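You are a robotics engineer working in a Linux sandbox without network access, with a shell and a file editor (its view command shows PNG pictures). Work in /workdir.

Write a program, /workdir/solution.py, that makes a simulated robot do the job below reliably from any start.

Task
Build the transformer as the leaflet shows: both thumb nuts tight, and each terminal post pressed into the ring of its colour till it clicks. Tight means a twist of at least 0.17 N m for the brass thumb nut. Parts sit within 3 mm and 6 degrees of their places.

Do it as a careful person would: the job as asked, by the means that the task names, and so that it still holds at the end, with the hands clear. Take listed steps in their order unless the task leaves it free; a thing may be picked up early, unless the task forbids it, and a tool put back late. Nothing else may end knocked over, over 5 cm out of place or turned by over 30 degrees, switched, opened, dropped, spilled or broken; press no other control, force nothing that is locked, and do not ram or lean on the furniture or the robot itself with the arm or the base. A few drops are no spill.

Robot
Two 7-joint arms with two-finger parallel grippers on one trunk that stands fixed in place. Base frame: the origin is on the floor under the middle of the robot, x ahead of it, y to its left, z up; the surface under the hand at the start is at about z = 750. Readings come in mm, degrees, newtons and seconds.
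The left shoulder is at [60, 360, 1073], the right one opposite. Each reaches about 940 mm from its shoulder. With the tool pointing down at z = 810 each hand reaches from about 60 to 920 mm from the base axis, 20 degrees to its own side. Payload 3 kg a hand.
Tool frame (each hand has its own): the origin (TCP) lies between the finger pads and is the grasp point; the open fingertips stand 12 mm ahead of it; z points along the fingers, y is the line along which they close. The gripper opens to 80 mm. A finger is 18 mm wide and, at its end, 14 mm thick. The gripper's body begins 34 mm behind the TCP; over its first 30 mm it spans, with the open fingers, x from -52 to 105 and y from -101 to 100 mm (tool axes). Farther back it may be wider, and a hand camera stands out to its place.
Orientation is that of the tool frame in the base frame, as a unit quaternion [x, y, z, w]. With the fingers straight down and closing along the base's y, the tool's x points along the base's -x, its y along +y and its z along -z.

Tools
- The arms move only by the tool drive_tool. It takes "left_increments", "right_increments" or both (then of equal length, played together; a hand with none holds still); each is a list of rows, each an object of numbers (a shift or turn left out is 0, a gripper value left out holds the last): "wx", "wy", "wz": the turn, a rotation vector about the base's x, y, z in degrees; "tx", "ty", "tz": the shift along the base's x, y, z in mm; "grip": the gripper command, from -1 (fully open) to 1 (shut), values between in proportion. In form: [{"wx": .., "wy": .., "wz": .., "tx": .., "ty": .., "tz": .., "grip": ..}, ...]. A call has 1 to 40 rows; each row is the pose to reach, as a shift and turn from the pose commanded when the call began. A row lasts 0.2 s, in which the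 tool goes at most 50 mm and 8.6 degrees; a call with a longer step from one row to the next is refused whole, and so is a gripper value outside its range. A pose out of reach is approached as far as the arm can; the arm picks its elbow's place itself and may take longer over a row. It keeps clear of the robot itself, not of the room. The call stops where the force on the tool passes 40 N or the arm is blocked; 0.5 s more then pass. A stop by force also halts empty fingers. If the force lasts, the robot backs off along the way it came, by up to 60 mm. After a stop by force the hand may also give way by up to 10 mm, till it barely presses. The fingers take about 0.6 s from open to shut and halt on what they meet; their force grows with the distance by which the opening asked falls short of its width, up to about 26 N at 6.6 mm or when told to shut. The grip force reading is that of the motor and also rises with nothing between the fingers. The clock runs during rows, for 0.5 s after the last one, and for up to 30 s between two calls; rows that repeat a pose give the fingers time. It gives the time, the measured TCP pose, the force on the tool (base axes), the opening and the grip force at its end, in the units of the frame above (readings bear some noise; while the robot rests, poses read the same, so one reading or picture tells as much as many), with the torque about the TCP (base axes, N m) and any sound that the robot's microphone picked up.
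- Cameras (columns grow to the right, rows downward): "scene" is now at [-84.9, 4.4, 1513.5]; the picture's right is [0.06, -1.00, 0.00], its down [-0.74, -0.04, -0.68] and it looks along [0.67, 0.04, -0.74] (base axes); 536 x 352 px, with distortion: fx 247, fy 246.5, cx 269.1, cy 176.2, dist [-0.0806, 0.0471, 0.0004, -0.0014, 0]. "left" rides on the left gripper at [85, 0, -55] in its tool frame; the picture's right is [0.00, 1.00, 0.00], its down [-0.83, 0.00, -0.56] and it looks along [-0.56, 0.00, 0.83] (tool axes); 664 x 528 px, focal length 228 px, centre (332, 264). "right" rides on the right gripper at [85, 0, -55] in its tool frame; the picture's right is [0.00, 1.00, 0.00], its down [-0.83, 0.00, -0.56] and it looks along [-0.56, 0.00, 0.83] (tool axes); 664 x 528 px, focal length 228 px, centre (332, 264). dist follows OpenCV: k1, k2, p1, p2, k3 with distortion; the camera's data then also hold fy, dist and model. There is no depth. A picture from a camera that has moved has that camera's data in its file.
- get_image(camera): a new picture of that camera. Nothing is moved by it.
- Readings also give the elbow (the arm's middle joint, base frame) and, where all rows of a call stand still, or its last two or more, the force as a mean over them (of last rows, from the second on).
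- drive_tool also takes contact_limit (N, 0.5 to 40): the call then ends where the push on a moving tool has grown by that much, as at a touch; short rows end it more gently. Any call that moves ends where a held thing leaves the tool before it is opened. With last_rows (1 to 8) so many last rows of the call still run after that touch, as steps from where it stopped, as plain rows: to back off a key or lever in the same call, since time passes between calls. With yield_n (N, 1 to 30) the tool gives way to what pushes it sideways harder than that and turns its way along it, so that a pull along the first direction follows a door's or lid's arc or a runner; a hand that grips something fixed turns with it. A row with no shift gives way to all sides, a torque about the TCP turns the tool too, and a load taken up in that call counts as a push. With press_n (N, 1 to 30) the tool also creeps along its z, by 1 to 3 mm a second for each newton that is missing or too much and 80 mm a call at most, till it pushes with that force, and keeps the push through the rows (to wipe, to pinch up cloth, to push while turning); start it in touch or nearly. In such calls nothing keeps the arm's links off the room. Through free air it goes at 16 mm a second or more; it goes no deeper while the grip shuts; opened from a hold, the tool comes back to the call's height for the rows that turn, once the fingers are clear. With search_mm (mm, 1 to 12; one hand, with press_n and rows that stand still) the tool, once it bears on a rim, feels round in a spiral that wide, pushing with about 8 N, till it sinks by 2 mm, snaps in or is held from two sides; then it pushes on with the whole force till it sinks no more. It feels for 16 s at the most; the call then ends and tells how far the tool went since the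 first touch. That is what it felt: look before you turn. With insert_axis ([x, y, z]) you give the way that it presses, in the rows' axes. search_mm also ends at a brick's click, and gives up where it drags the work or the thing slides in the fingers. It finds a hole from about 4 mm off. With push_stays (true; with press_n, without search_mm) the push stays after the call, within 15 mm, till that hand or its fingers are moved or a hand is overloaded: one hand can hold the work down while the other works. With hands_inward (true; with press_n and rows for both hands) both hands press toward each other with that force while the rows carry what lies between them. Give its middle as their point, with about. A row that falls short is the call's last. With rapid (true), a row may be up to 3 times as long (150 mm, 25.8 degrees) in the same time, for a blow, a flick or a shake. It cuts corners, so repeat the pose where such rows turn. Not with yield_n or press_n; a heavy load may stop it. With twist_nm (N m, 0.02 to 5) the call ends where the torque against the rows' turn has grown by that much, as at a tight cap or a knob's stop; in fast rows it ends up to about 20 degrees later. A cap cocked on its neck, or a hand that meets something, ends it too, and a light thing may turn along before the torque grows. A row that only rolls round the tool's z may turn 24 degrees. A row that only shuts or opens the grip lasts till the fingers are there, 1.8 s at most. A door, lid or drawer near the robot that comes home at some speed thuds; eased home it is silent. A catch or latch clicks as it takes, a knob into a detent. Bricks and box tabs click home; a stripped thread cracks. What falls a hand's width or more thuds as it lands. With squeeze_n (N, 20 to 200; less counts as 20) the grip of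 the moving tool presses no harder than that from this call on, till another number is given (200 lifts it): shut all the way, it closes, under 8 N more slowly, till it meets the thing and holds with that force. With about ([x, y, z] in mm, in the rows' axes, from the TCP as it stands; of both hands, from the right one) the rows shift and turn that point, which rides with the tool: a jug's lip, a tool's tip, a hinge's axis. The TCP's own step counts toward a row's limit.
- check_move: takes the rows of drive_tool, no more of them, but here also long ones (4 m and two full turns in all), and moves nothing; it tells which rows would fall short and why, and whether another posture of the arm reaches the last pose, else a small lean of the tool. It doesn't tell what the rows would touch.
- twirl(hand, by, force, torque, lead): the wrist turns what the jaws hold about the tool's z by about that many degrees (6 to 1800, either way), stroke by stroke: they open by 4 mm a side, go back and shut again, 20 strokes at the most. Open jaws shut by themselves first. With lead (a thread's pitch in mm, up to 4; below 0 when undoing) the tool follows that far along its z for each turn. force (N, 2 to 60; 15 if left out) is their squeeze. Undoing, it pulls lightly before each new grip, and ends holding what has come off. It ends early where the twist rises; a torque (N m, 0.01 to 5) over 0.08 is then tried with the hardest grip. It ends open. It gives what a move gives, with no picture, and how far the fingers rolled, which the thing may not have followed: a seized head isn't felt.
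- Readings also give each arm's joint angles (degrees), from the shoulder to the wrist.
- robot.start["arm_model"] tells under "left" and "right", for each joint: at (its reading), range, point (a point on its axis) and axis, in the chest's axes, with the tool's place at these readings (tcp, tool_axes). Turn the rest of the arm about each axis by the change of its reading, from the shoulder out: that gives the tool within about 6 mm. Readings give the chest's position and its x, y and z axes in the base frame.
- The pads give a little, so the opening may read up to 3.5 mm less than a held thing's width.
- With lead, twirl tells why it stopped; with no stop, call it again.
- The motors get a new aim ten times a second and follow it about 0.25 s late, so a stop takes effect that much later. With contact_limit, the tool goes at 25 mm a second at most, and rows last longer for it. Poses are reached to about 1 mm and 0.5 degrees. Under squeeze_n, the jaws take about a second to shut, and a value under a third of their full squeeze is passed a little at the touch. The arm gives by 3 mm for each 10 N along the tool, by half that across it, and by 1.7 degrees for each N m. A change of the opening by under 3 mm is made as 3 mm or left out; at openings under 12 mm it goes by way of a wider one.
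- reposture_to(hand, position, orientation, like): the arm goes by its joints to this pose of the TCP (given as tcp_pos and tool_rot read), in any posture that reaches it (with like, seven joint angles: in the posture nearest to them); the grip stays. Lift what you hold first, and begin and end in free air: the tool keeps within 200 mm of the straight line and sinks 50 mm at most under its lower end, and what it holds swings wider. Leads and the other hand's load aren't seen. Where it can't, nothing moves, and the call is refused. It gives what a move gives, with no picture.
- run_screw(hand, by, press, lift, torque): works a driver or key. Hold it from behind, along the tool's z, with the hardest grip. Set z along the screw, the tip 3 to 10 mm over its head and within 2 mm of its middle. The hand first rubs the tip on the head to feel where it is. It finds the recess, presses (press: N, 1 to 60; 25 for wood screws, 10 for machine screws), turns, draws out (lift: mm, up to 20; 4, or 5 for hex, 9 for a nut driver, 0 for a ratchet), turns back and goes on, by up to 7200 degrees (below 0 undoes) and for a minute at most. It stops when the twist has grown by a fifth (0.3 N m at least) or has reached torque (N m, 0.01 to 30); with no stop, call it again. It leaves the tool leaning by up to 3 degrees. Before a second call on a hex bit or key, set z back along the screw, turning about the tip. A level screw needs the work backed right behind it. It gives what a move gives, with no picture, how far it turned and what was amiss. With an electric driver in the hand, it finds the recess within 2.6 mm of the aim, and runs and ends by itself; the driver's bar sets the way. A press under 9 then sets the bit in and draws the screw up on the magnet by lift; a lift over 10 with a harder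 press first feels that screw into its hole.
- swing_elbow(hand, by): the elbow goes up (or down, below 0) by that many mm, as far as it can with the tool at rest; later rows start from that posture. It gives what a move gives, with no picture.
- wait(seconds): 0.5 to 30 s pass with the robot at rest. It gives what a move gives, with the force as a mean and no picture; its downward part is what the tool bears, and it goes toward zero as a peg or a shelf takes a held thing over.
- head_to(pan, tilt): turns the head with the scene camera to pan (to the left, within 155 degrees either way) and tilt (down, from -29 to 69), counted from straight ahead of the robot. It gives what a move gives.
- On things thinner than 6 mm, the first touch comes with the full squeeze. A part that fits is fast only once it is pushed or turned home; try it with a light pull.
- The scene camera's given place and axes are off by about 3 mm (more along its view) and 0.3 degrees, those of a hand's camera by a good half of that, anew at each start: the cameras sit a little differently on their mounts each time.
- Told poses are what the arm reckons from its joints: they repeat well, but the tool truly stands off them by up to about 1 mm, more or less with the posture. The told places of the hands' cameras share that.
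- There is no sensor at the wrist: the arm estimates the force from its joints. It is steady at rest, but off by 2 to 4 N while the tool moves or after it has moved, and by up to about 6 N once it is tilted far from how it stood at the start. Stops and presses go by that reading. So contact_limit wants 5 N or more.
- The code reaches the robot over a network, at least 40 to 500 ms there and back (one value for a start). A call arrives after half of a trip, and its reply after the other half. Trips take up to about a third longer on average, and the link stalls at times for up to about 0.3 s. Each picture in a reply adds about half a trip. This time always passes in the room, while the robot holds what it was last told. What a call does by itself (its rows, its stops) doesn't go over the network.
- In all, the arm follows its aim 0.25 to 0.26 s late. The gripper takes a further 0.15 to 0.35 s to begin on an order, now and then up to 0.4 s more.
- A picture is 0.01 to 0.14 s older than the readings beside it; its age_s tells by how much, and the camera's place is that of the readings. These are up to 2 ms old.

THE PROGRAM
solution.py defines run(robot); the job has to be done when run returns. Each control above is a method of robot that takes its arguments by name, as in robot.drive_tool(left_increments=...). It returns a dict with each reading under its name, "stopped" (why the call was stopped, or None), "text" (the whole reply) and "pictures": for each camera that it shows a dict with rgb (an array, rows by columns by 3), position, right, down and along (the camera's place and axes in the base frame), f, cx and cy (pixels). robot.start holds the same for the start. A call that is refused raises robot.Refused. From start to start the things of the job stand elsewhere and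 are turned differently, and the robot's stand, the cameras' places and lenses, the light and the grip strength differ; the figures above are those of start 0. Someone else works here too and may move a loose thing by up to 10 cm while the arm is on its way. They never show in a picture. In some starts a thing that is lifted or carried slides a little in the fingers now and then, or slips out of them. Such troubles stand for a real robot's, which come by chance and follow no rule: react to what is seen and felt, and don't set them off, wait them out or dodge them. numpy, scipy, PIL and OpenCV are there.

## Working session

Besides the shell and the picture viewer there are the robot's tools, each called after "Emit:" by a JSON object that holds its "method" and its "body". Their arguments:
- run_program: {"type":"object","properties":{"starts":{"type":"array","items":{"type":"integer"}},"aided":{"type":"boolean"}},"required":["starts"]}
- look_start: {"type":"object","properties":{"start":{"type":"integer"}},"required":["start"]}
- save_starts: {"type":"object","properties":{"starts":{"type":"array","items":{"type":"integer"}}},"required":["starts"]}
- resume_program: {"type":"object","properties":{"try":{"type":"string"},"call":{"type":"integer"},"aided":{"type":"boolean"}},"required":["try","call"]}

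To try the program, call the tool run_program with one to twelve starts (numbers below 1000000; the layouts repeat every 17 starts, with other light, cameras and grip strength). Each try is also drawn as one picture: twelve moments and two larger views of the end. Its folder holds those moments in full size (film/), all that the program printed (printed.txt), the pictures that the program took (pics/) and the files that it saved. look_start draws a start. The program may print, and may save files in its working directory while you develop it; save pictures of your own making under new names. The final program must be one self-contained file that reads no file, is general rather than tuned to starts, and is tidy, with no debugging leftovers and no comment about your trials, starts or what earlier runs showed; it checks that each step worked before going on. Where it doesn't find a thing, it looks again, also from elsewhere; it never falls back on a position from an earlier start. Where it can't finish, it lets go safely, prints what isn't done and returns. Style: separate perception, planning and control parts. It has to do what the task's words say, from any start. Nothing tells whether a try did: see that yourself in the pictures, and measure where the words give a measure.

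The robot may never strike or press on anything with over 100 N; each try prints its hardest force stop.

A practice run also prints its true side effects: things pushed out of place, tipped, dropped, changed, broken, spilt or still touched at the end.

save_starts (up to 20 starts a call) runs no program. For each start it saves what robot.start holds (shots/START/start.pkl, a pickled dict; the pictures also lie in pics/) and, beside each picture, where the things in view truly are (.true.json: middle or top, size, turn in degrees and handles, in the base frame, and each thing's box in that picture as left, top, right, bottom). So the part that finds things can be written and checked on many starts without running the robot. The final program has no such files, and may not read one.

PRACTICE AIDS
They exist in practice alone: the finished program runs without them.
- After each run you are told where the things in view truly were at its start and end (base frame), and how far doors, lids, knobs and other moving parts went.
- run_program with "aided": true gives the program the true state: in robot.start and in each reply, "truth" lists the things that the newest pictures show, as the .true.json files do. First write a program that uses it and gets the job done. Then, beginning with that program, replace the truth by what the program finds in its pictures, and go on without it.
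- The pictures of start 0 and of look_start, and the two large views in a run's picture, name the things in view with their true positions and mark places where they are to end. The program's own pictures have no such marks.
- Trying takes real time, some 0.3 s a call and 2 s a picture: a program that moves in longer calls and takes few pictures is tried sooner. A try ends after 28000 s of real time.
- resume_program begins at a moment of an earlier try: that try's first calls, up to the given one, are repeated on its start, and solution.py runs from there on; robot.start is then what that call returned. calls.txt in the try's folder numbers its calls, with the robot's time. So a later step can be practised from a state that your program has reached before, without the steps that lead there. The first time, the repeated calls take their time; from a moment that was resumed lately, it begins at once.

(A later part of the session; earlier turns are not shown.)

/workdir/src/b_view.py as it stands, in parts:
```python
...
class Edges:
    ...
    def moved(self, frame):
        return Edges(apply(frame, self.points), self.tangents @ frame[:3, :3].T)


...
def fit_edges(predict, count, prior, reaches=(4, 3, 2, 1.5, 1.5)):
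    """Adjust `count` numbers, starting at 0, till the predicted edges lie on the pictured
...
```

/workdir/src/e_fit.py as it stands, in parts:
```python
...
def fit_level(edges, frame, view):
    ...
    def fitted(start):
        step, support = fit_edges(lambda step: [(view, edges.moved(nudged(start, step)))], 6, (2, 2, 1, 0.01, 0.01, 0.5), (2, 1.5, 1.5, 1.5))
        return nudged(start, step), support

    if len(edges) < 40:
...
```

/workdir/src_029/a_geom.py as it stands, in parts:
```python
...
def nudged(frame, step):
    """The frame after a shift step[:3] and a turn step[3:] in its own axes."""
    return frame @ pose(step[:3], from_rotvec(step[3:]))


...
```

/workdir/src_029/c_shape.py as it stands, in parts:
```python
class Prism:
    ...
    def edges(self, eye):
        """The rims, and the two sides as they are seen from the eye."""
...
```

```bash
cd /workdir; cat src/g_body.py src/h_plan.py | tail -c +29501; cat src/m_arm.py
```

```text
bda moved: 0, wish.swept()) for planner in planners)), None)


def shift_core(world, thing, seat):
    """The plan that slides the core, by the part on top of it, out of the way to a thing."""
    built = world.built()
    handle = max((part for part in built if part.kind.large), key=lambda part: part.frame[2, 3])
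    wish = handle is not world.core and Planner(world, thing, seat, built).best()
    if not wish:
        return None
    tower, others, core = surfaces(built), world.obstacles(built), world.core.frame
    least_gap = min(5.0, gap_to(CORE.shape, core, others) - 0.5)

    def works(pick, shift):
        return (abs(core[1, 3] + shift[1]) < 170 and core[0, 3] + shift[0] > 500
                and gap_to(CORE.shape, shifted(core, shift), others) >= least_gap
                and pose_cost(pick.side, shifted(pick.grip.on(handle), shift), pick.grip.opening, others) < np.inf)

    plans = []
    picks = Planner(world, handle, seat).picks(handle, fitting_grips(handle.kind, handle.rest), 3)[:3]
    for pick, bearing in itertools.product(picks, range(0, 360, 30)):
        trail = []
        for shift in itertools.takewhile(functools.partial(works, pick), np.outer(SLIDE_LENGTHS, direction(bearing))):
            trail.append((shifted(pick.grip.on(handle), shift), shifted(handle.base, shift)))
            if len(trail) > 2 and wish.room(tower + shift) > 12:
                plans.append(Plan(pick.cost + norm(shift * (1.5, 1, 0)) / 4, pick.side, handle, pick.grip, trail=trail))
                break
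    return cheapest(plans)


def next_move(world, things, seat):
    """The plan that brings one of these things nearer to the seat. Where none can be got at, it is
    the plan that sets another part aside, a small one if that will do, or else shifts the core."""
    plan = cheapest(Planner(world, thing, seat).direct(thing) for thing in things if not thing.perched)
    if not plan or plan.cost > 45:
        plan = cheapest(Planner(world, thing, seat).best() for thing in things)
    for spared, thing in itertools.product(((RACK, YOKE, BOARD), (RACK,)), things):
        plan = plan or make_room(world, thing, seat, [other for other in world.loose() if other is not thing and other.kind not in spared])
    return plan or cheapest(shift_core(world, thing, seat) for thing in things)
# ----------------------------------------------------------------------------
# Control: one arm
# ----------------------------------------------------------------------------

ROW_KEYS = ("tx", "ty", "tz", "wx", "wy", "wz")
TOUCH = 14.0


class Trouble(Exception):
    """A step did not work; the message says what was seen or felt."""


class Lost(Trouble):
    """A thing is not where it was."""

    def __init__(self, thing):
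        super().__init__(f"the {thing.kind.name} is not where it was")
        self.thing = thing


class NoWay(Trouble):
    """An arm cannot get to a pose."""

    def __init__(self, name, target):
        super().__init__(f"the {name} arm has no clear way")
        self.target = target


def between(start, end, share):
    swing = to_rotvec(end[:3, :3] @ start[:3, :3].T)
    return pose(start[:3, 3] + share * (end[:3, 3] - start[:3, 3]), from_rotvec(share * swing) @ start[:3, :3])


def subdivide(start, waypoints, step, swing):
    poses = []
    for end in waypoints:
        length, angle = distance(start, end)
        count = max(1, int(np.ceil(max(length / step, angle / swing) - 1e-6)))
        poses += [between(start, end, (k + 1) / count) for k in range(count)]
        start = end
    return poses


class Arm:
    """Moves one arm to poses of the base frame and keeps its newest readings."""

    def __init__(self, robot, name):
        self.robot, self.name = robot, name
        self.side = 1 if name == "left" else -1
        self.mount, self.wood, self.clicked = CAMERA_MOUNT, None, False
        self._read(robot.start)
        self.aim = self.tool

    def _read(self, reply):
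        def reading(key):
            return reply[f"{self.name}_{key}"]
        self.reply = reply
        self.tool = pose(reading("tcp_pos"), Rotation.from_quat(reading("tool_rot")).as_matrix())
        self.elbow, self.joints = np.array(reading("elbow"), float), np.array(reading("joint angles"), float)
        self.opening = float(reading("opening"))
        self.clicked |= bool(re.search("heard:.*(snap|click)", reply.get("text", "")))

    def _rows(self, poses, opening=None):
        rows, swing = [], np.zeros(3)
        for target in poses:
            short_way = to_rotvec(target[:3, :3] @ self.aim[:3, :3].T)
            swing = min(short_way, short_way * (1 - 360 / max(norm(short_way), 1e-9)), key=lambda way: norm(way - swing))
            rows.append(dict(zip(ROW_KEYS, map(float, np.r_[target[:3, 3] - self.aim[:3, 3], swing]))))
            if opening is not None:
                rows[-1]["grip"] = float(np.clip(1 - 2 * opening / FULL_OPENING, -1, 1))
        return {f"{self.name}_increments": rows}

    def drive(self, poses, opening=None, **options):
        """One call with these poses as its rows. Returns why it was stopped, or None."""
        self._read(self.robot.drive_tool(**self._rows(poses, opening), **options))
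        stopped = self.reply["stopped"]
        if stopped and "row's line" in stopped:
            self.aim = min(subdivide(self.aim, poses, 0.1, 0.5), key=lambda p: sum(distance(p, self.tool)))
        else:
            self.aim = self.tool if stopped or "press_n" in options else poses[-1]
        return stopped

    def move(self, *waypoints, opening=None, step=40.0, swing=8.0, **options):
        """Go through the waypoints in straight lines. Returns why it was stopped, or None."""
        poses = subdivide(self.aim, waypoints, step, swing)
        while poses:
            count = sum(1 for _ in itertools.takewhile(lambda p: distance(p, self.aim)[1] < 170, poses[:40]))
            stopped = self.drive(poses[:count], opening, **options)
            if stopped:
                return stopped
            poses = poses[count:]
        return None

    def go_through(self, *waypoints, **options):
        """As move, where nothing is expected in the way."""
        stopped = self.move(*waypoints, **options)
        if stopped:
            raise Trouble(f"the {self.name} arm was stopped: {stopped}")
        length, angle = distance(self.tool, self.aim)
        if length > 10 or angle > 4:
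            raise Trouble(f"the {self.name} arm fell short by {length:.0f} mm and {angle:.0f} degrees")

    def reaches(self, poses):
        """Whether the arm could go through these poses from where it stands."""
        poses = poses[::-1][::len(poses) // 40 + 1][::-1]
        return "short" not in self.robot.check_move(**self._rows(poses))["text"]

    def feel_to(self, target, step=5.0):
        """Go slowly toward a pose. Returns False if it met something twice on the way."""
        return any(not self.move(target, step=step, contact_limit=TOUCH) for _ in range(2))

    def settle(self, target, tolerance):
        """Come down on a pose and make up for what the sticking joints leave undone.
        Returns the offset of the aim that holds the tool there."""
        offset = error = np.zeros(3)
        for attempt in range(4):
            offset = offset - 0.7 * error
            if attempt:
                self.go_through(shifted(raised(target, 6), offset))
            arrived = self.feel_to(shifted(target, offset))
            error = self.tool[:3, 3] - target[:3, 3]
            if not arrived or norm(error) > 3:
                raise Trouble(f"the {self.name} hand met something {norm(error):.0f} mm short of its aim")
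            if norm(error * (1, 1, 0.35)) < tolerance:
                break
        return offset

    def press(self, force, rows=2, **options):
        """Creep straight down till the tool bears with this force."""
        self.drive([self.aim] * rows, press_n=force, insert_axis=[0, 0, -1], **options)

    def take_bearings(self):
        """In free air the tool stands where it is commanded; a push leaves the aim off from that."""
        if distance(self.aim, self.tool)[0] > 1.5:
            self.aim = pose(self.tool[:3, 3], self.aim[:3, :3])

    def twirl(self, degrees, **options):
        """Returns how far the fingers rolled, and why they stopped early or else None."""
        self._read(self.robot.twirl(hand=self.name, by=float(degrees), **options))
        self.aim = self.tool
        return float(re.search(r"fingers rolled: (-?[\d.]+)", self.reply["text"]).group(1)), self.reply["stopped"]

    def keep_elbow_up(self):
        if Posture(self.side, self.tool).swivel(self.elbow) > 35:
            self._read(self.robot.swing_elbow(hand=self.name, by=200))
            self.aim = self.tool

    def reposture(self, target, joints):
        """Go by the joints to a pose, in the posture nearest to these joint angles."""
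        self._read(self.robot.reposture_to(hand=self.name, position=target[:3, 3].tolist(), like=joints.tolist(),
                                           orientation=Rotation.from_matrix(target[:3, :3]).as_quat().tolist()))
        self.aim = self.tool

    def set_opening(self, opening):
        self.drive([self.aim], opening)

    def look(self):
        picture = self.robot.get_image(camera=self.name)["pictures"][self.name]
        return View(picture, self.opening, self.mount, self.wood)

    def calibrate(self):
        view = self.look()
        self.mount, self.wood = calibrate_camera(view)[0], view.wood
```

```bash
cd /workdir; cat src/n_hand.py
```

```text
# ----------------------------------------------------------------------------
# Control: what a hand does with the parts
# ----------------------------------------------------------------------------

LOOK_HEIGHT, OVERVIEW_HEIGHT, MEETING_POINT = 55.0, 960.0, (440.0, 0.0, 1000.0)
THREAD_PITCH, FREE_TURNS, NUT_OPENING = 1.0, 5.2, 39.0
TIGHT = 0.17


class Hand(Arm):
    """An arm at work on the bench; it keeps the world up to date with what it sees."""

    def __init__(self, robot, name, world):
        super().__init__(robot, name)
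        self.world = world
        self.held = self.hold = self.grip = self.target = None
        self.home, self.home_joints = pose((470, self.side * 520, 1070), hand_down(180)), self.joints

    def go(self, target, opening=None, beyond=None):
        """Go up, across and down to a pose, clear of all that is known, so that the pose `beyond` is in reach next."""
        load, ends = self.held and (self.held.kind.shape, self.hold), [target] if beyond is None else [target, beyond]
        ways = routes(self.side, self.aim, target, max(self.opening, opening or 0), self.world.obstacles([self.held]), load)
        way = next((way for way in ways if self.reaches(way + ends)), None)
        if not way:
            raise NoWay(self.name, ends[-1])
        rise, descent = subdivide(self.aim, way[:1], 20, 8), subdivide(way[-1], [target], 20, 8)
        if opening is not None and way[0][2, 3] > self.aim[2, 3] + 1:
            self.go_through(*rise)
            rise = []
        self.go_through(*rise, *way[1:], *descent, opening=opening, step=45)
        self.keep_elbow_up()

    def park(self):
        if distance(self.aim, self.home)[0] > 5:
            try:
                self.go(self.home)
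            except NoWay:
                self.untangle()
            self.take_bearings()

    def untangle(self):
        """Rise high above everything, and take up the posture that the arm had at home."""
        self.move(raised(self.aim, self.home[2, 3] - self.aim[2, 3]))
        if self.tool[2, 3] < TABLE + 250:
            raise NoWay(self.name, self.home)
        self.reposture(self.home, self.home_joints)

    @property
    def dropped(self):
        return self.held is not None and self.opening < 2.5

    def look_over(self, point):
        """A view of a point from above and from the robot's side."""
        x, y = np.clip(point[:2] - (40, 0), (400, -600), (760, 500))
        self.go(pose((x, y, OVERVIEW_HEIGHT), hand_down(180)), FULL_OPENING)
        return self.look()

    def sight_core(self):
        """Take a view, and fit the core to it."""
        view = self.look()
        if self.held:
            self.check_hold(view)
        if not self.world.follow_core(view, [(self.held.kind.shape, view.tool @ self.hold)] if self.held else []):
            raise Lost(self.world.core)
        return view

    def sight(self, thing):
        """Take a view, and find in it a thing that should lie close by."""
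        if thing.seat is not None:
            self.sight_core()
            return
        view = self.look()
        if not any(self.world.follow(thing, view, reach) for reach in (30 + thing.kind.shape.radius, 220)):
            raise Lost(thing)

    def reach_for(self, thing, grip):
        """Bring the open hand to a thing. Returns False, without touching it, if it lies elsewhere by now."""
        planned, lying, self.grip = grip.on(thing), (thing.rest, thing.perched), grip
        self.go(raised(planned, LOOK_HEIGHT), grip.opening, planned)
        self.sight(thing)
        self.target = grip.on(thing)
        if (thing.rest, thing.perched) != lying or max(distance(self.target, planned)) > 6:
            return False
        self.go_through(raised(self.target, 30), step=20)
        self.settle(self.target, 0.8)
        return True

    def take(self, thing):
        """Shut the jaws on a thing that the hand has reached for."""
        grip = self.grip
        error = (inverse(self.target) @ self.tool)[:3, 3] * (1, 0, 1)
        self.set_opening(0)
        less, more = (0.45 * grip.width, 6) if thing.perched else (4.5, 2)
        if not grip.width - less < self.opening < grip.width + more:
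            raise Trouble(f"the jaws read {self.opening:.0f} mm on the {thing.kind.name}")
        self.held, self.hold = thing, shifted(grip.hold, -error)

    def offer(self):
        """Hold a long thing upright, out toward the other arm."""
        self.go(pose(MEETING_POINT, hand_down(-90 * self.side, -90)))

    def take_over(self, giver):
        """Take what the other hand offers, by its other face and just above that hand's fingers."""
        thing, given, back = giver.held, giver.grip, pose((0, 0, -130))
        self.grip = Grip(thing.kind, thing.rest, given.yaw, along=given.along + 26 * direction(given.yaw)[0])
        self.target = giver.tool @ giver.hold @ pose((0, 0, thing.kind.height), OVERTURNED) @ inverse(self.grip.hold)
        self.go(self.target @ back, self.grip.opening)
        self.feel_to(self.target)
        self.take(thing)
        giver.held = None
        giver.set_opening(self.grip.opening)
        giver.go_through(giver.aim @ back, step=20)

    def check_hold(self, view):
        hold, quality = hold_seen(self.held.kind, self.hold, view)
        if quality < 0.4:
            raise Trouble(f"the {self.held.kind.name} does not show in the jaws as it was taken")
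        self.hold = hold

    def let_go(self, opening):
        """Open the jaws and rise to where the camera sees what they held."""
        self.held = None
        self.set_opening(opening)
        self.go_through(raised(self.aim, LOOK_HEIGHT), step=15)

    def set_down(self, base):
        """Lower the held thing till it lies on the bench at this base, and let it go."""
        thing, tool = self.held, raised(base @ self.grip.laying, 0.5)
        self.go(raised(tool, 30))
        self.feel_to(tool)
        thing.frame = base @ thing.rest.pose
        self.let_go(self.grip.opening)
        self.sight(thing)

    def drag(self, thing, trail):
        """Slide a thing through a trail, in the jaws or under the fingertips."""
        options = {}
        if isinstance(self.grip, Touch):
            self.feel_to(raised(self.aim, -TOUCH_GAP), step=2)
            self.press(10)
            options = {"press_n": 10, "insert_axis": [0, 0, -1]}
        else:
            self.take(thing)
        offset = self.aim[:3, 3] - trail[0][0][:3, 3]
        stopped = self.move(*(shifted(tool, offset) for tool, _ in trail), step=8, swing=4, **options)
        self.world.slide(thing, min(trail, key=lambda stop: distance(stop[0], self.tool)[0])[1])
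        self.let_go(self.grip.opening)
        self.take_bearings()
        self.sight(thing)
        if stopped:
            raise Trouble(f"the {thing.kind.name} would not slide: {stopped}")

    def back_out(self):
        """After trouble: ease off, and rise clear of the work with what is still held."""
        for _ in range(2):
            self.move(self.tool)
            if self.dropped:
                self.held.lose(self.tool[:3, 3])
                self.held = None
            if self.grip and not self.held:
                self.set_opening(max(self.opening, self.grip.opening))
            if not self.move(raised(self.aim, np.clip(TABLE + 230 - self.tool[2, 3], 0, LOOK_HEIGHT)), step=10):
                break
        self.take_bearings()

    def height_over(self, seat):
        """How high the held part is, counted as the seat's height is."""
        return (inverse(self.world.support(seat)) @ self.tool @ self.hold)[2, 3]

    def bring_over(self, seat, yaw):
        """Hold the part just over what guides it. Returns the tool pose for any height of it."""
        def tool(height):
            return seat.tool(self.world.support(seat), self.hold, yaw, height)

        above, aside = seat.lookout
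        lookout = tool(seat.entry + above)
        self.go(lookout @ pose((0, -aside * np.sign(lookout[0, 1]), 0)), beyond=tool(seat.lowest(self.hold)))
        self.sight_core()
        self.go_through(tool(seat.entry + 16), step=15)
        offset = self.settle(tool(seat.entry + 4), 0.45)
        return lambda height: shifted(tool(height), offset)

    def leave_on(self, seat, yaw):
        self.world.build_in(self.held, seat, yaw)
        seat.side, seat.firm, seat.snug, seat.tight = self.side, seat.kind is NUT, False, False
        self.held = None

    def slip_on(self, seat, yaw):
        """Slide the held part down its limb or rods, and let it go."""
        tool, on_both_rods = self.bring_over(seat, yaw), seat.kind in (YOKE, BOARD)
        depth = 5.5 if on_both_rods else 11
        self.feel_to(tool(seat.entry - depth), step=1.5)
        if self.height_over(seat) > seat.entry - depth / 2:
            self.press(8, search_mm=4)
            if self.height_over(seat) > seat.entry - depth / 2:
                raise Trouble(f"the {seat.kind.name} does not go on")
        if on_both_rods and distance(swung_hold(seat.kind, self.hold, self.look(), 0.5, (0, -3, 3, -6, 6))[0], self.hold)[1] > 1.8:
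            self.move(tool(seat.entry + 12), step=2)
            raise Trouble(f"the {seat.kind.name} goes on at one end only")
        for _ in range(2):
            above = self.height_over(seat) - seat.lowest(self.hold)
            if above > 2.5:
                self.feel_to(raised(self.aim, -above))
        above = self.height_over(seat) - seat.height
        if above > 4 and on_both_rods:
            self.check_hold(self.look())
            self.move(tool(seat.entry + 4), step=2, swing=1)
            raise Trouble(f"the {seat.kind.name} sticks {above:.0f} mm above its seat")
        self.leave_on(seat, yaw)
        self.let_go(self.grip.width + 9)
        if seat.on_limb:
            above = self.world.height_seen(seat, self.look())
        seat.firm = above is not None and above < 2.5

    def plug_in(self, seat, yaw):
        """Stand the held post in its socket, and let it go."""
        tool = self.bring_over(seat, yaw)
        self.clicked = False
        self.feel_to(tool(seat.lowest(self.hold)), step=1.5)
        if self.height_over(seat) > seat.entry - 2.5:
            self.press(8, search_mm=3)
            if self.height_over(seat) > seat.entry - 2.5:
                raise Trouble(f"the {seat.kind.name} does not find its socket")
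        self.leave_on(seat, yaw)
        self.let_go(self.grip.width + 7)

    def press_home(self, seat, yaw):
        """Press a part down with the fingertips, astride of the limb or rod that it is on."""
        def tool(above):
            return seat.pressing(self.world.support(seat), yaw, above)

        travel = seat.entry - seat.height
        self.go(tool(travel + 35), 26 if seat.on_limb else 9 if seat.kind is SLEEVE else 0)
        self.sight_core()
        offset = self.settle(tool(travel + 5), 0.8)
        self.feel_to(shifted(tool(-5), offset), step=2)
        if self.tool[2, 3] < tool(-3.5)[2, 3]:
            raise Lost(seat.part)
        self.press(26 if seat.on_board else 10, rows=10)
        if seat.on_board and not self.clicked:
            self.press(30, rows=10)
        above = self.tool[2, 3] - tool(0)[2, 3]
        self.move(raised(self.aim, travel + 45), step=15)
        self.take_bearings()
        if seat.on_limb and above > 2.5:
            above = self.world.height_seen(seat, self.look())
            if above is None:
                raise Lost(seat.part)
        seat.firm = above < 2.5 and (self.clicked or not seat.on_board)
        if not seat.firm:
            raise Trouble(f"the {seat.kind.name} does not go home; it stands {above:.0f} mm high")

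    def screw_on(self, seat, yaw):
        """Set the held nut on its rod and run it down till it nearly bears."""
        tool = self.bring_over(seat, yaw)
        self.feel_to(tool(seat.entry - 5), step=1.5)
        if self.height_over(seat) > seat.entry - 0.5:
            self.press(8, search_mm=3)
        self.leave_on(seat, yaw)
        self.run_down(seat, 360 * FREE_TURNS, 0.15)
        self.let_go(NUT_OPENING)

    def run_down(self, seat, degrees, torque):
        """Turn a nut with a light grip, so far or till its twist reaches the torque."""
        while degrees > 30:
            rolled, stopped = self.twirl(min(degrees, 1800), force=15, torque=torque, lead=THREAD_PITCH)
            if stopped and "nothing" in stopped:
                raise Lost(seat.part)
            degrees = 0 if stopped else degrees - max(rolled, 90)

    def resists(self, seat, torque):
        """Whether the nut between the open jaws bears this twist."""
        self.move(self.aim @ flat(0, 0, 0, -15))
        self.set_opening(0)
        if self.opening < 18:
            raise Lost(seat.part)
        stopped = self.move(self.aim @ flat(0, 0, 0, 8), swing=1, twist_nm=torque)
        self.set_opening(NUT_OPENING)
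        return "torque" in (stopped or "")

    def tighten(self, seat, hold, yaw, fully):
        """Turn a nut till it just bears, or fully: till the hardest grip slips on it and it
        has stood the test of its twist twice running."""
        def tool():
            return seat.tool(self.world.support(seat), hold, yaw, seat.height + 0.5)

        self.go(raised(tool(), LOOK_HEIGHT), NUT_OPENING)
        self.sight_core()
        self.go_through(raised(tool(), 22), step=15)
        self.settle(tool(), 0.6)
        if fully:
            tests = []
            while tests[-2:] != [True, True]:
                if len(tests) == 12:
                    raise Trouble("the nut does not come tight")
                self.twirl(180, force=60, torque=0.6)
                tests.append(self.resists(seat, TIGHT))
        else:
            self.run_down(seat, 900, 0.07)
        seat.snug, seat.tight = True, fully
        self.let_go(NUT_OPENING)
```

```bash
cd /workdir; cat src/o_build.py; cat dev.py; cat ev lg
```

```text
# ----------------------------------------------------------------------------
# The job
# ----------------------------------------------------------------------------

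SURVEY_SPOTS = {1: ((500, 380), (760, 380), (740, 110), (500, 110)), -1: ((500, -440), (760, -440), (740, -160), (500, -160))}
SURVEY_SHIFTS, SURVEY_HEIGHT = ((0, 0), (-70, 90), (-40, -70)), 980.0
TRIES_A_STEP = 30


class Builder:
    """Works through the leaflet with one hand at a time."""

    def __init__(self, robot):
        self.world = World()
        self.hands = {1: Hand(robot, "left", self.world), -1: Hand(robot, "right", self.world)}
        self.working = self.hands[1]
        self.seats, self.post_seats = leaflet_seats(), []
        self.shifts = itertools.cycle(SURVEY_SHIFTS)
        self.core_seen, self.doubt = False, None

    def hand(self, side):
        """The hand of one side, once the other is out of its way."""
        self.working = self.hands[-side]
        self.working.park()
        self.working = self.hands[side]
        return self.working

    def look_over(self, point):
        return self.hand(1 if point[1] > -30 else -1).look_over(point)

    def get_ready(self):
        for hand in self.hands.values():
            self.working = hand
            hand.go_through(pose((450, hand.side * 400, 1050), hand_down(180)), opening=FULL_OPENING)
            hand.calibrate()
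            hand.go_through(hand.home)
            hand.home_joints = hand.joints
        for _ in SURVEY_SHIFTS:
            self.survey()
            if not self.world.missing():
                break

    def survey(self):
        """Look over the whole bench, each time from other spots."""
        views, shift = [], next(self.shifts)
        self.working.park()
        for side, spots in SURVEY_SPOTS.items():
            hand = self.hand(side)
            for spot in spots:
                hand.go_through(pose((*np.add(spot, shift), SURVEY_HEIGHT), hand_down(180)), opening=FULL_OPENING)
                views.append(hand.look())
            hand.go_through(hand.home)
        self.world.survey(views)

    def look_round(self, point):
        """Look at a point from up to three sides, till all things are accounted for. Returns the views."""
        views, aside = [], np.r_[next(self.shifts), 0] / 2
        for shift in ((0, 0, 0), (70, 110, 0), (70, -110, 0)):
            views.append(self.look_over(point + aside + shift))
            self.world.review(views, point)
            if not self.world.missing():
                break
        return views

    def find_again(self, thing):
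        """Look for a missing thing: all over the bench, where it was lost, and on other things there."""
        self.survey()
        if thing.frame is None and thing.lost_at is not None:
            views = self.look_round(thing.lost_at)
            if thing.frame is None:
                self.world.find_perched(thing, views)

    def locate_core(self):
        core = self.world.core
        if core.frame is None:
            self.survey()
        self.core_seen = core.frame is not None and self.world.find_core(self.look_over(core.middle + (0, next(self.shifts)[1], 0)))
        if not self.core_seen:
            raise Trouble("the core is not to be seen")

    def advance(self, seat):
        """Make one move toward filling a seat."""
        for thing in self.world.of_kind(seat.kind):
            if thing.frame is None:
                self.find_again(thing)
        parts = [thing for thing in self.world.loose() if thing.kind is seat.kind]
        plan = next_move(self.world, parts, seat)
        if not plan:
            for part in parts:
                part.lose(part.middle)
            raise Trouble(f"there is no way to get at a {seat.kind.name}")
        self.carry_out(plan, seat)

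    def carry_out(self, plan, seat):
        hand, thing = self.hand(plan.side), plan.thing
        if not hand.reach_for(thing, plan.grip):
            return
        if plan.trail:
            hand.drag(thing, plan.trail)
            return
        hand.take(thing)
        if plan.spot is not None:
            hand.set_down(plan.spot)
        elif thing.face_down:
            self.turn_over(hand, thing)
        else:
            cost, yaw = Planner(self.world, thing, seat).seating(hand.side, hand.hold, plan.grip.width)
            if cost == np.inf:
                raise Trouble(f"the {seat.kind.name} cannot be put on as it is held")
            (hand.plug_in if seat.on_board else hand.screw_on if seat.kind is NUT else hand.slip_on)(seat, yaw)

    def turn_over(self, giver, board):
        """Pass the board from hand to hand, lay it down, and see anew which way round it lies."""
        giver.offer()
        taker = self.working = self.hands[-giver.side]
        taker.take_over(giver)
        self.hand(taker.side).set_down(Planner(self.world, board, None).free_spot(taker.side, taker.grip))
        board.lose(board.middle)
        self.look_round(board.lost_at)

    def secure(self, seat):
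        side, yaw = Planner(self.world, seat.part, seat).pressing()
        self.hand(side).press_home(seat, yaw)

    def tighten(self, seat, fully):
        grip = fitting_grips(NUT, NUT.rests[0])[0]
        planner = Planner(self.world, seat.part, seat)
        ways = {side: planner.seating(side, grip.hold, NUT_OPENING) for side in self.hands}
        side = min(ways, key=lambda side: ways[side][0] + 15 * (side != self.working.side))
        if ways[side][0] == np.inf:
            raise Trouble(f"neither hand can get at {seat}")
        self.hand(side).tighten(seat, grip.hold, ways[side][1], fully)

    def read_rings(self):
        view = self.look_over(self.world.board.middle + (0, next(self.shifts)[1] / 2, 0))
        if not self.world.follow_core(view):
            raise Lost(self.world.core)
        colours = self.world.ring_colours(view)
        if not colours:
            raise Trouble("the colours of the board's rings are not to be made out")
        self.post_seats = [Seat(POSTS[colour], x, BOARD_THICKNESS, BOARD_THICKNESS + PIN_LENGTH) for colour, x in zip(colours, SOCKET_X)]

    def steps_left(self):
        """What is still to do, in its order, as (words, action, arguments)."""
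        def filling(seats):
            for seat in seats:
                if not seat.filled:
                    yield f"put on {seat}", self.advance, (seat,)
                elif not seat.firm:
                    yield f"press home {seat}", self.secure, (seat,)

        if self.world.bench is None:
            yield "look over the bench", self.get_ready, ()
        if not self.core_seen:
            yield "find the core", self.locate_core, ()
        yield from filling(self.seats)
        first, second = self.seats[-2:]
        if not second.snug:
            yield f"turn down {second}", self.tighten, (second, False)
        for seat in (first, second):
            if not seat.tight:
                yield f"tighten {seat}", self.tighten, (seat, True)
        if not self.post_seats:
            yield "put the posts into their rings", self.read_rings, ()
        yield from filling(self.post_seats)

    def note(self, trouble):
        """Take in what a trouble means; the clearing up comes before the next step."""
        hand, lost = self.working, getattr(trouble, "thing", None)
        self.doubt = hand.tool[:3, 3] if lost is None else lost.middle
        if lost is self.world.core:
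            self.core_seen = False
        elif lost:
            lost.lose(self.doubt)
        if not hand.dropped:
            self.world.mishaps.append((hand.side, getattr(trouble, "target", hand.aim)))

    def empty_hands(self):
        for hand in (self.working, self.hands[-self.working.side]):
            if hand is self.working or hand.held:
                hand.back_out()
            if hand.held:
                self.hand(hand.side).set_down(Planner(self.world, hand.held, None).free_spot(hand.side, hand.grip))

    def clear_up(self):
        self.empty_hands()
        if self.world.bench is not None:
            self.look_round(self.doubt)
        self.doubt = None

    def build(self):
        """Do step after step, and clear up after each trouble. Returns the last trouble if it has to give up."""
        tries, trouble = collections.Counter(), None
        while step := next(self.steps_left(), None):
            words, action, arguments = step
            if tries[words] >= TRIES_A_STEP:
                return trouble or f"no progress in trying to {words}"
            tries[words] += 1
            try:
                if self.doubt is None:
                    action(*arguments)
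                else:
                    self.clear_up()
            except Exception as caught:
                trouble = caught
                self.note(trouble)
        return None

    def stand_down(self):
        """Put down what is held, and take both hands clear of the work."""
        for _ in range(3):
            try:
                if self.doubt is not None:
                    self.empty_hands()
                return self.working.park()
            except Exception as trouble:
                self.note(trouble)
        return None


def run(robot):
    builder = Builder(robot)
    trouble = builder.build()
    builder.stand_down()
    if trouble:
        print(f"Stopped: {trouble}. Not done:", "; ".join(words for words, *_ in builder.steps_left()))
    else:
        print("The transformer is built: both nuts are tight and all five posts have clicked home.")


# ---- development logging (not part of the final program)
import pickle, time, traceback
np.set_printoptions(precision=1, suppress=True, linewidth=200)
_LOG = open('log.txt', 'w', buffering=1)
_N = [0]; _TR = []
def _log(*a): print(*a, file=_LOG)
class _Robot:
    def __init__(s, r): s.r, s.start, s.Refused = r, r.start, r.Refused
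    def __getattr__(s, k):
        def call(**kw):
            rep = getattr(s.r, k)(**kw); _N[0] += 1
            if k == 'check_move':
                if 'short' in rep['text']: _log(f'  #{_N[0]} check', rep['text'][:200])
                return rep
            if k == 'get_image':
                _log(f'  #{_N[0]} image', kw['camera'])
                _TR[:] = rep.get('truth', [])
                return rep
            h = kw.get('hand') or ('left' if 'left_increments' in kw else 'right')
            rows = kw.get(h + '_increments', [])
            o = {a: b for a, b in kw.items() if a not in ('hand', h + '_increments', 'insert_axis')}
            extra = [l[:150] for l in rep['text'].split('\n') if l and not re.match(r'(left|right|chest|head|time|stopped|stops so)', l)]
            if 'time' in rep:
                _log(f'  #{_N[0]} t{rep["time"]:.0f} {h[0]}', k if k != 'drive_tool' else f'{len(rows)}r', o or '', np.array(rep[h + '_tcp_pos']), 'F', np.array(rep[h + '_contact_force']), 'op', rep[h + '_opening'],
                     ('STOP ' + rep['stopped'].split('; the comm')[0][:130]) if rep['stopped'] else '', *extra)
            return rep
        return call
def _wrap(cls, name, before=None, after=None):
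    f = getattr(cls, name)
    def g(*a, **k):
        if before: _log(before(*a, **k))
        r = f(*a, **k)
        if after: _log(after(r, *a, **k))
        return r
    setattr(cls, name, g)
def _true(kind, middle):
    ts = [t for t in _TR if kind.name.split()[-1] in t['name'] and kind.name.split()[0] in t['name']]
    if not ts: return ''
    t = min(ts, key=lambda t: norm(t['centre'] - middle))
    return f" TRUE{np.array(t['centre']) - middle} tilt{t.get('tilt')}"
def _mid(kind, frame): return apply(frame, (kind.shape.corners.min(0) + kind.shape.corners.max(0)) / 2)
def _vs(w):
    off = []
    for t in _TR:
        ds = [norm(_mid(k.kind, k.frame) - t['centre']) for k in w.known() if k.kind.name.split()[-1] in t['name']]
        if re.search('spacer|coil|yoke|sleeve|board|nut|post', t['name']) and min(ds, default=99) > 5: off.append((t['name'], t['centre'], t.get('tilt')))
    return f'OFF{off}' if off else ''
def _tilt(t): return angle_between(t.frame[:3, :3] @ t.rest.pose[2, :3], UP)
def _fr(f): return f'{f[:3,3]} {heading(f[:,0]):.1f}' if f is not None else 'None'
_wrap(World, 'follow', after=lambda r, w, t, v, reach, *a: ' block' if t.kind is BLOCK else f' follow {t.kind.name} {reach:.0f} {r} q{t.quality:.2f} {_fr(t.base)} rest{t.kind.rests.index(t.rest)}' + f' TILTED{_tilt(t):.0f}' * t.tilted + _true(t.kind, _mid(t.kind, t.frame)))
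_wrap(World, 'follow_core', after=lambda r, w, *a: f' core {r} q{w.core.quality:.2f} {_fr(w.core.frame)}')
_wrap(World, 'height_seen', after=lambda r, w, seat, *a: f' seen_on q{seat.part.quality:.2f} {r if r is None else round(r,1)}')
_wrap(Hand, 'tighten', before=lambda h, s, *a: f'TIGHTEN {h.name} {s.x} {a[1]} fully={int(a[2])}')
_wrap(Hand, 'press_home', before=lambda h, s, *a: f'PRESS')
_wrap(Hand, 'resists', after=lambda r, *a: f' resists {r}')
_wrap(World, 'review', after=lambda r, w, *a: f' review missing {[t.kind.name for t in w.missing()]} ' + _vs(w))
_wrap(World, 'find_perched', after=lambda r, w, t, *a: f' perched {t.kind.name} q{t.quality:.2f} {_fr(t.frame)}')
_wrap(Builder, 'clear_up', before=lambda b: f'CLEAR {b.doubt}')
_wrap(World, 'survey', after=lambda r, w, *a: 'SURVEY ' + '; '.join(f'{t.kind.name} q{t.quality:.2f}' for t in w.things if t.frame is None or t.quality < 0.6) + f' missing {[t.kind.name for t in w.missing()]}')
_wrap(World, 'ring_colours', after=lambda r, *a: f' rings {r}')
_wrap(Arm, 'settle', after=lambda r, a, t, *x: f' settled err {a.tool[:3,3]-t[:3,3]} off {r}')
_wrap(Hand, 'height_over', after=lambda r, h, s: f' height {r:.1f} (seat {s.height} entry {s.entry})')
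_wrap(Hand, 'reach_for', before=lambda h, t, g: f'TAKE {h.name} {t.kind.name} {_fr(t.base)} ' + (f'TOUCH {g.along}' if isinstance(g, Touch) else f'yaw{g.yaw} l{g.lean} s{g.skew} r{g.roll} a{g.along} g{g.gap} '))
_wrap(Hand, 'drag', before=lambda h, t, tr: f'DRAG to {_fr(tr[-1][1])}')
_wrap(Hand, 'set_down', before=lambda h, b, *a: f'DOWN {_fr(b)}')
_wrap(Hand, 'bring_over', before=lambda h, s, y: f'OVER x{s.x} yaw{y}')
_hs = hold_seen
def hold_seen(kind, hold, view):
    r = _hs(kind, hold, view)
    _log(f' hold q{r[1]:.2f} {r[0][:3,3]} d{r[0][:3,3]-hold[:3,3]} {to_rotvec(r[0][:3,:3]@hold[:3,:3].T)}' + _true(kind, _mid(kind, view.tool @ r[0]))); return r
_sh = swung_hold
def swung_hold(kind, hold, view, sink, swings):
    r = _sh(kind, hold, view, sink, swings)
    if sink < 1: _log(f' swing {distance(r[0], hold)[1]:.1f} q{r[1]:.2f}')
    return r
_T = Trouble.__init__
def _ti(s, m): _log('TROUBLE', m); Exception.__init__(s, m)
Trouble.__init__ = _ti
_B = []
def _dump(b):
    w = b.world; ix = lambda t: None if t is None else w.things.index(t)
    return dict(things=[(t.frame, t.rest and t.kind.rests.index(t.rest), t.seat, t.quality) for t in w.things], fixtures=[t.frame for t in w.fixtures],
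                bench=None, parts=[(ix(s.part), s.side, s.firm, s.snug, s.tight) for s in b.seats + b.post_seats],
                hands={k: (h.mount, h.wood, h.aim, h.opening, ix(h.held), h.hold) for k, h in b.hands.items()})
_STATES = {}
_look = Arm.look
def _lk(a):
    v = _look(a); _STATES[_N[0]] = dict(_dump(_B[0]), hand=a.side); return v
Arm.look = _lk
_adv = Builder.advance
def _advance(b, seat):
    _log(f'ADVANCE after #{_N[0]} {seat}'); _STATES[-_N[0]] = _dump(b); _adv(b, seat)
Builder.advance = _advance
_init = Builder.__init__
RESUME = None
def _bi(b, robot):
    _init(b, robot); _B.append(b)
    if RESUME:
        import base64, zlib
        n, st, bare = pickle.loads(zlib.decompress(base64.b64decode(RESUME))); w = b.world; _N[0] = n
        for t, (f, r, s, q) in zip(w.things, st['things']): t.frame, t.rest, t.seat, t.quality = f, None if r is None else t.kind.rests[r], s, q
        w.fixtures = [Thing(BLOCK, f, BLOCK.rests[0]) for f in st['fixtures']]
        m = w.bench = BenchMap.__new__(BenchMap); m.grid = area_grid(BENCH_AREA, MAP_STEP, TABLE); m.bare = bare
        m.room = ndimage.distance_transform_edt(m.bare) * MAP_STEP; m.points = m._standing(); w.first_map = m
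        if len(st['parts']) > len(b.seats): b.post_seats = [Seat(POSTS[c], x, 8, 18) for c, x in zip(POST_COLOURS, SOCKET_X)]
        b.core_seen = True
        for s, p in zip(b.seats + b.post_seats, st['parts']): s.part = None if p[0] is None else w.things[p[0]]; s.side, s.firm, s.snug, s.tight = p[1:]
        for k, h in b.hands.items(): h.mount, h.wood, h.aim = st['hands'][k][:3]
Builder.__init__ = _bi
_note = Builder.note
def _nt(b, t):
    if not isinstance(t, Trouble): _log('TROUBLE EXC', ''.join(traceback.format_exception(type(t), t, t.__traceback__))[-900:])
    _note(b, t)
Builder.note = _nt
_run = run
def run(robot):
    try: _run(_Robot(robot))
    except Exception: _log(traceback.format_exc()); print(traceback.format_exc()[-300:])
    finally: pickle.dump((_STATES, _B[0].world.bench and _B[0].world.bench.bare), open('states.pkl', 'wb'))
#!/bin/bash
# ev run : the eventful lines of a log
grep -E -A${2:-0} "STRESS|TROUBLE|perched|TILTED|SURVEY|OFF|False|STOP.*(40 N|left the|blocked)|rest[12]" runs/$1/log.txt | grep -v "^--" | sed -e 's/TROUBLE the held thing left the tool//' -e 's/  */ /g' | grep -v '^$' | cut -c1-170 | uniq
#!/bin/bash
# lg run : the log less plain moves
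grep -v -E "^  #[0-9]+ (image|t[0-9]+ [lr] [0-9]+r +(\{'contact_limit': 14.0\} )?\[[^]]*\] F \[[^]]*\] op [0-9.]+ $)" runs/$1/log.txt | cut -c1-${2:-230}
```

```bash
cd /workdir; python - <<'E'
p='src/e_fit.py'; s=open(p).read()
s=s.replace("""        step, support = fit_edges(lambda step: [(view, edges.moved(nudged(start, step)))], 6, (2, 2, 1, 0.01, 0.01, 0.5), (2, 1.5, 1.5, 1.5))
""","""        step, support = fit_edges(lambda step: [(view, edges.moved(nudged(start, step)))], 6,
                                  (2, 2, 1, 0.01, 0.01, 0.5), (2, 1.5, 1.5, 1.5))
""")
open(p,'w').write(s)
E
cp -r src src_030; ./build.sh dev.py; python lint.py | tail -1; ls runs | tail -3; python -c "print([ (s, s%17) for s in (1717,1733,1722,1726,1718,1719)])"
```

```text
long lines 0 lines 2344
030_start1711
030_start1715
030_start1716
[(1717, 0), (1733, 16), (1722, 5), (1726, 9), (1718, 1), (1719, 2)]
```

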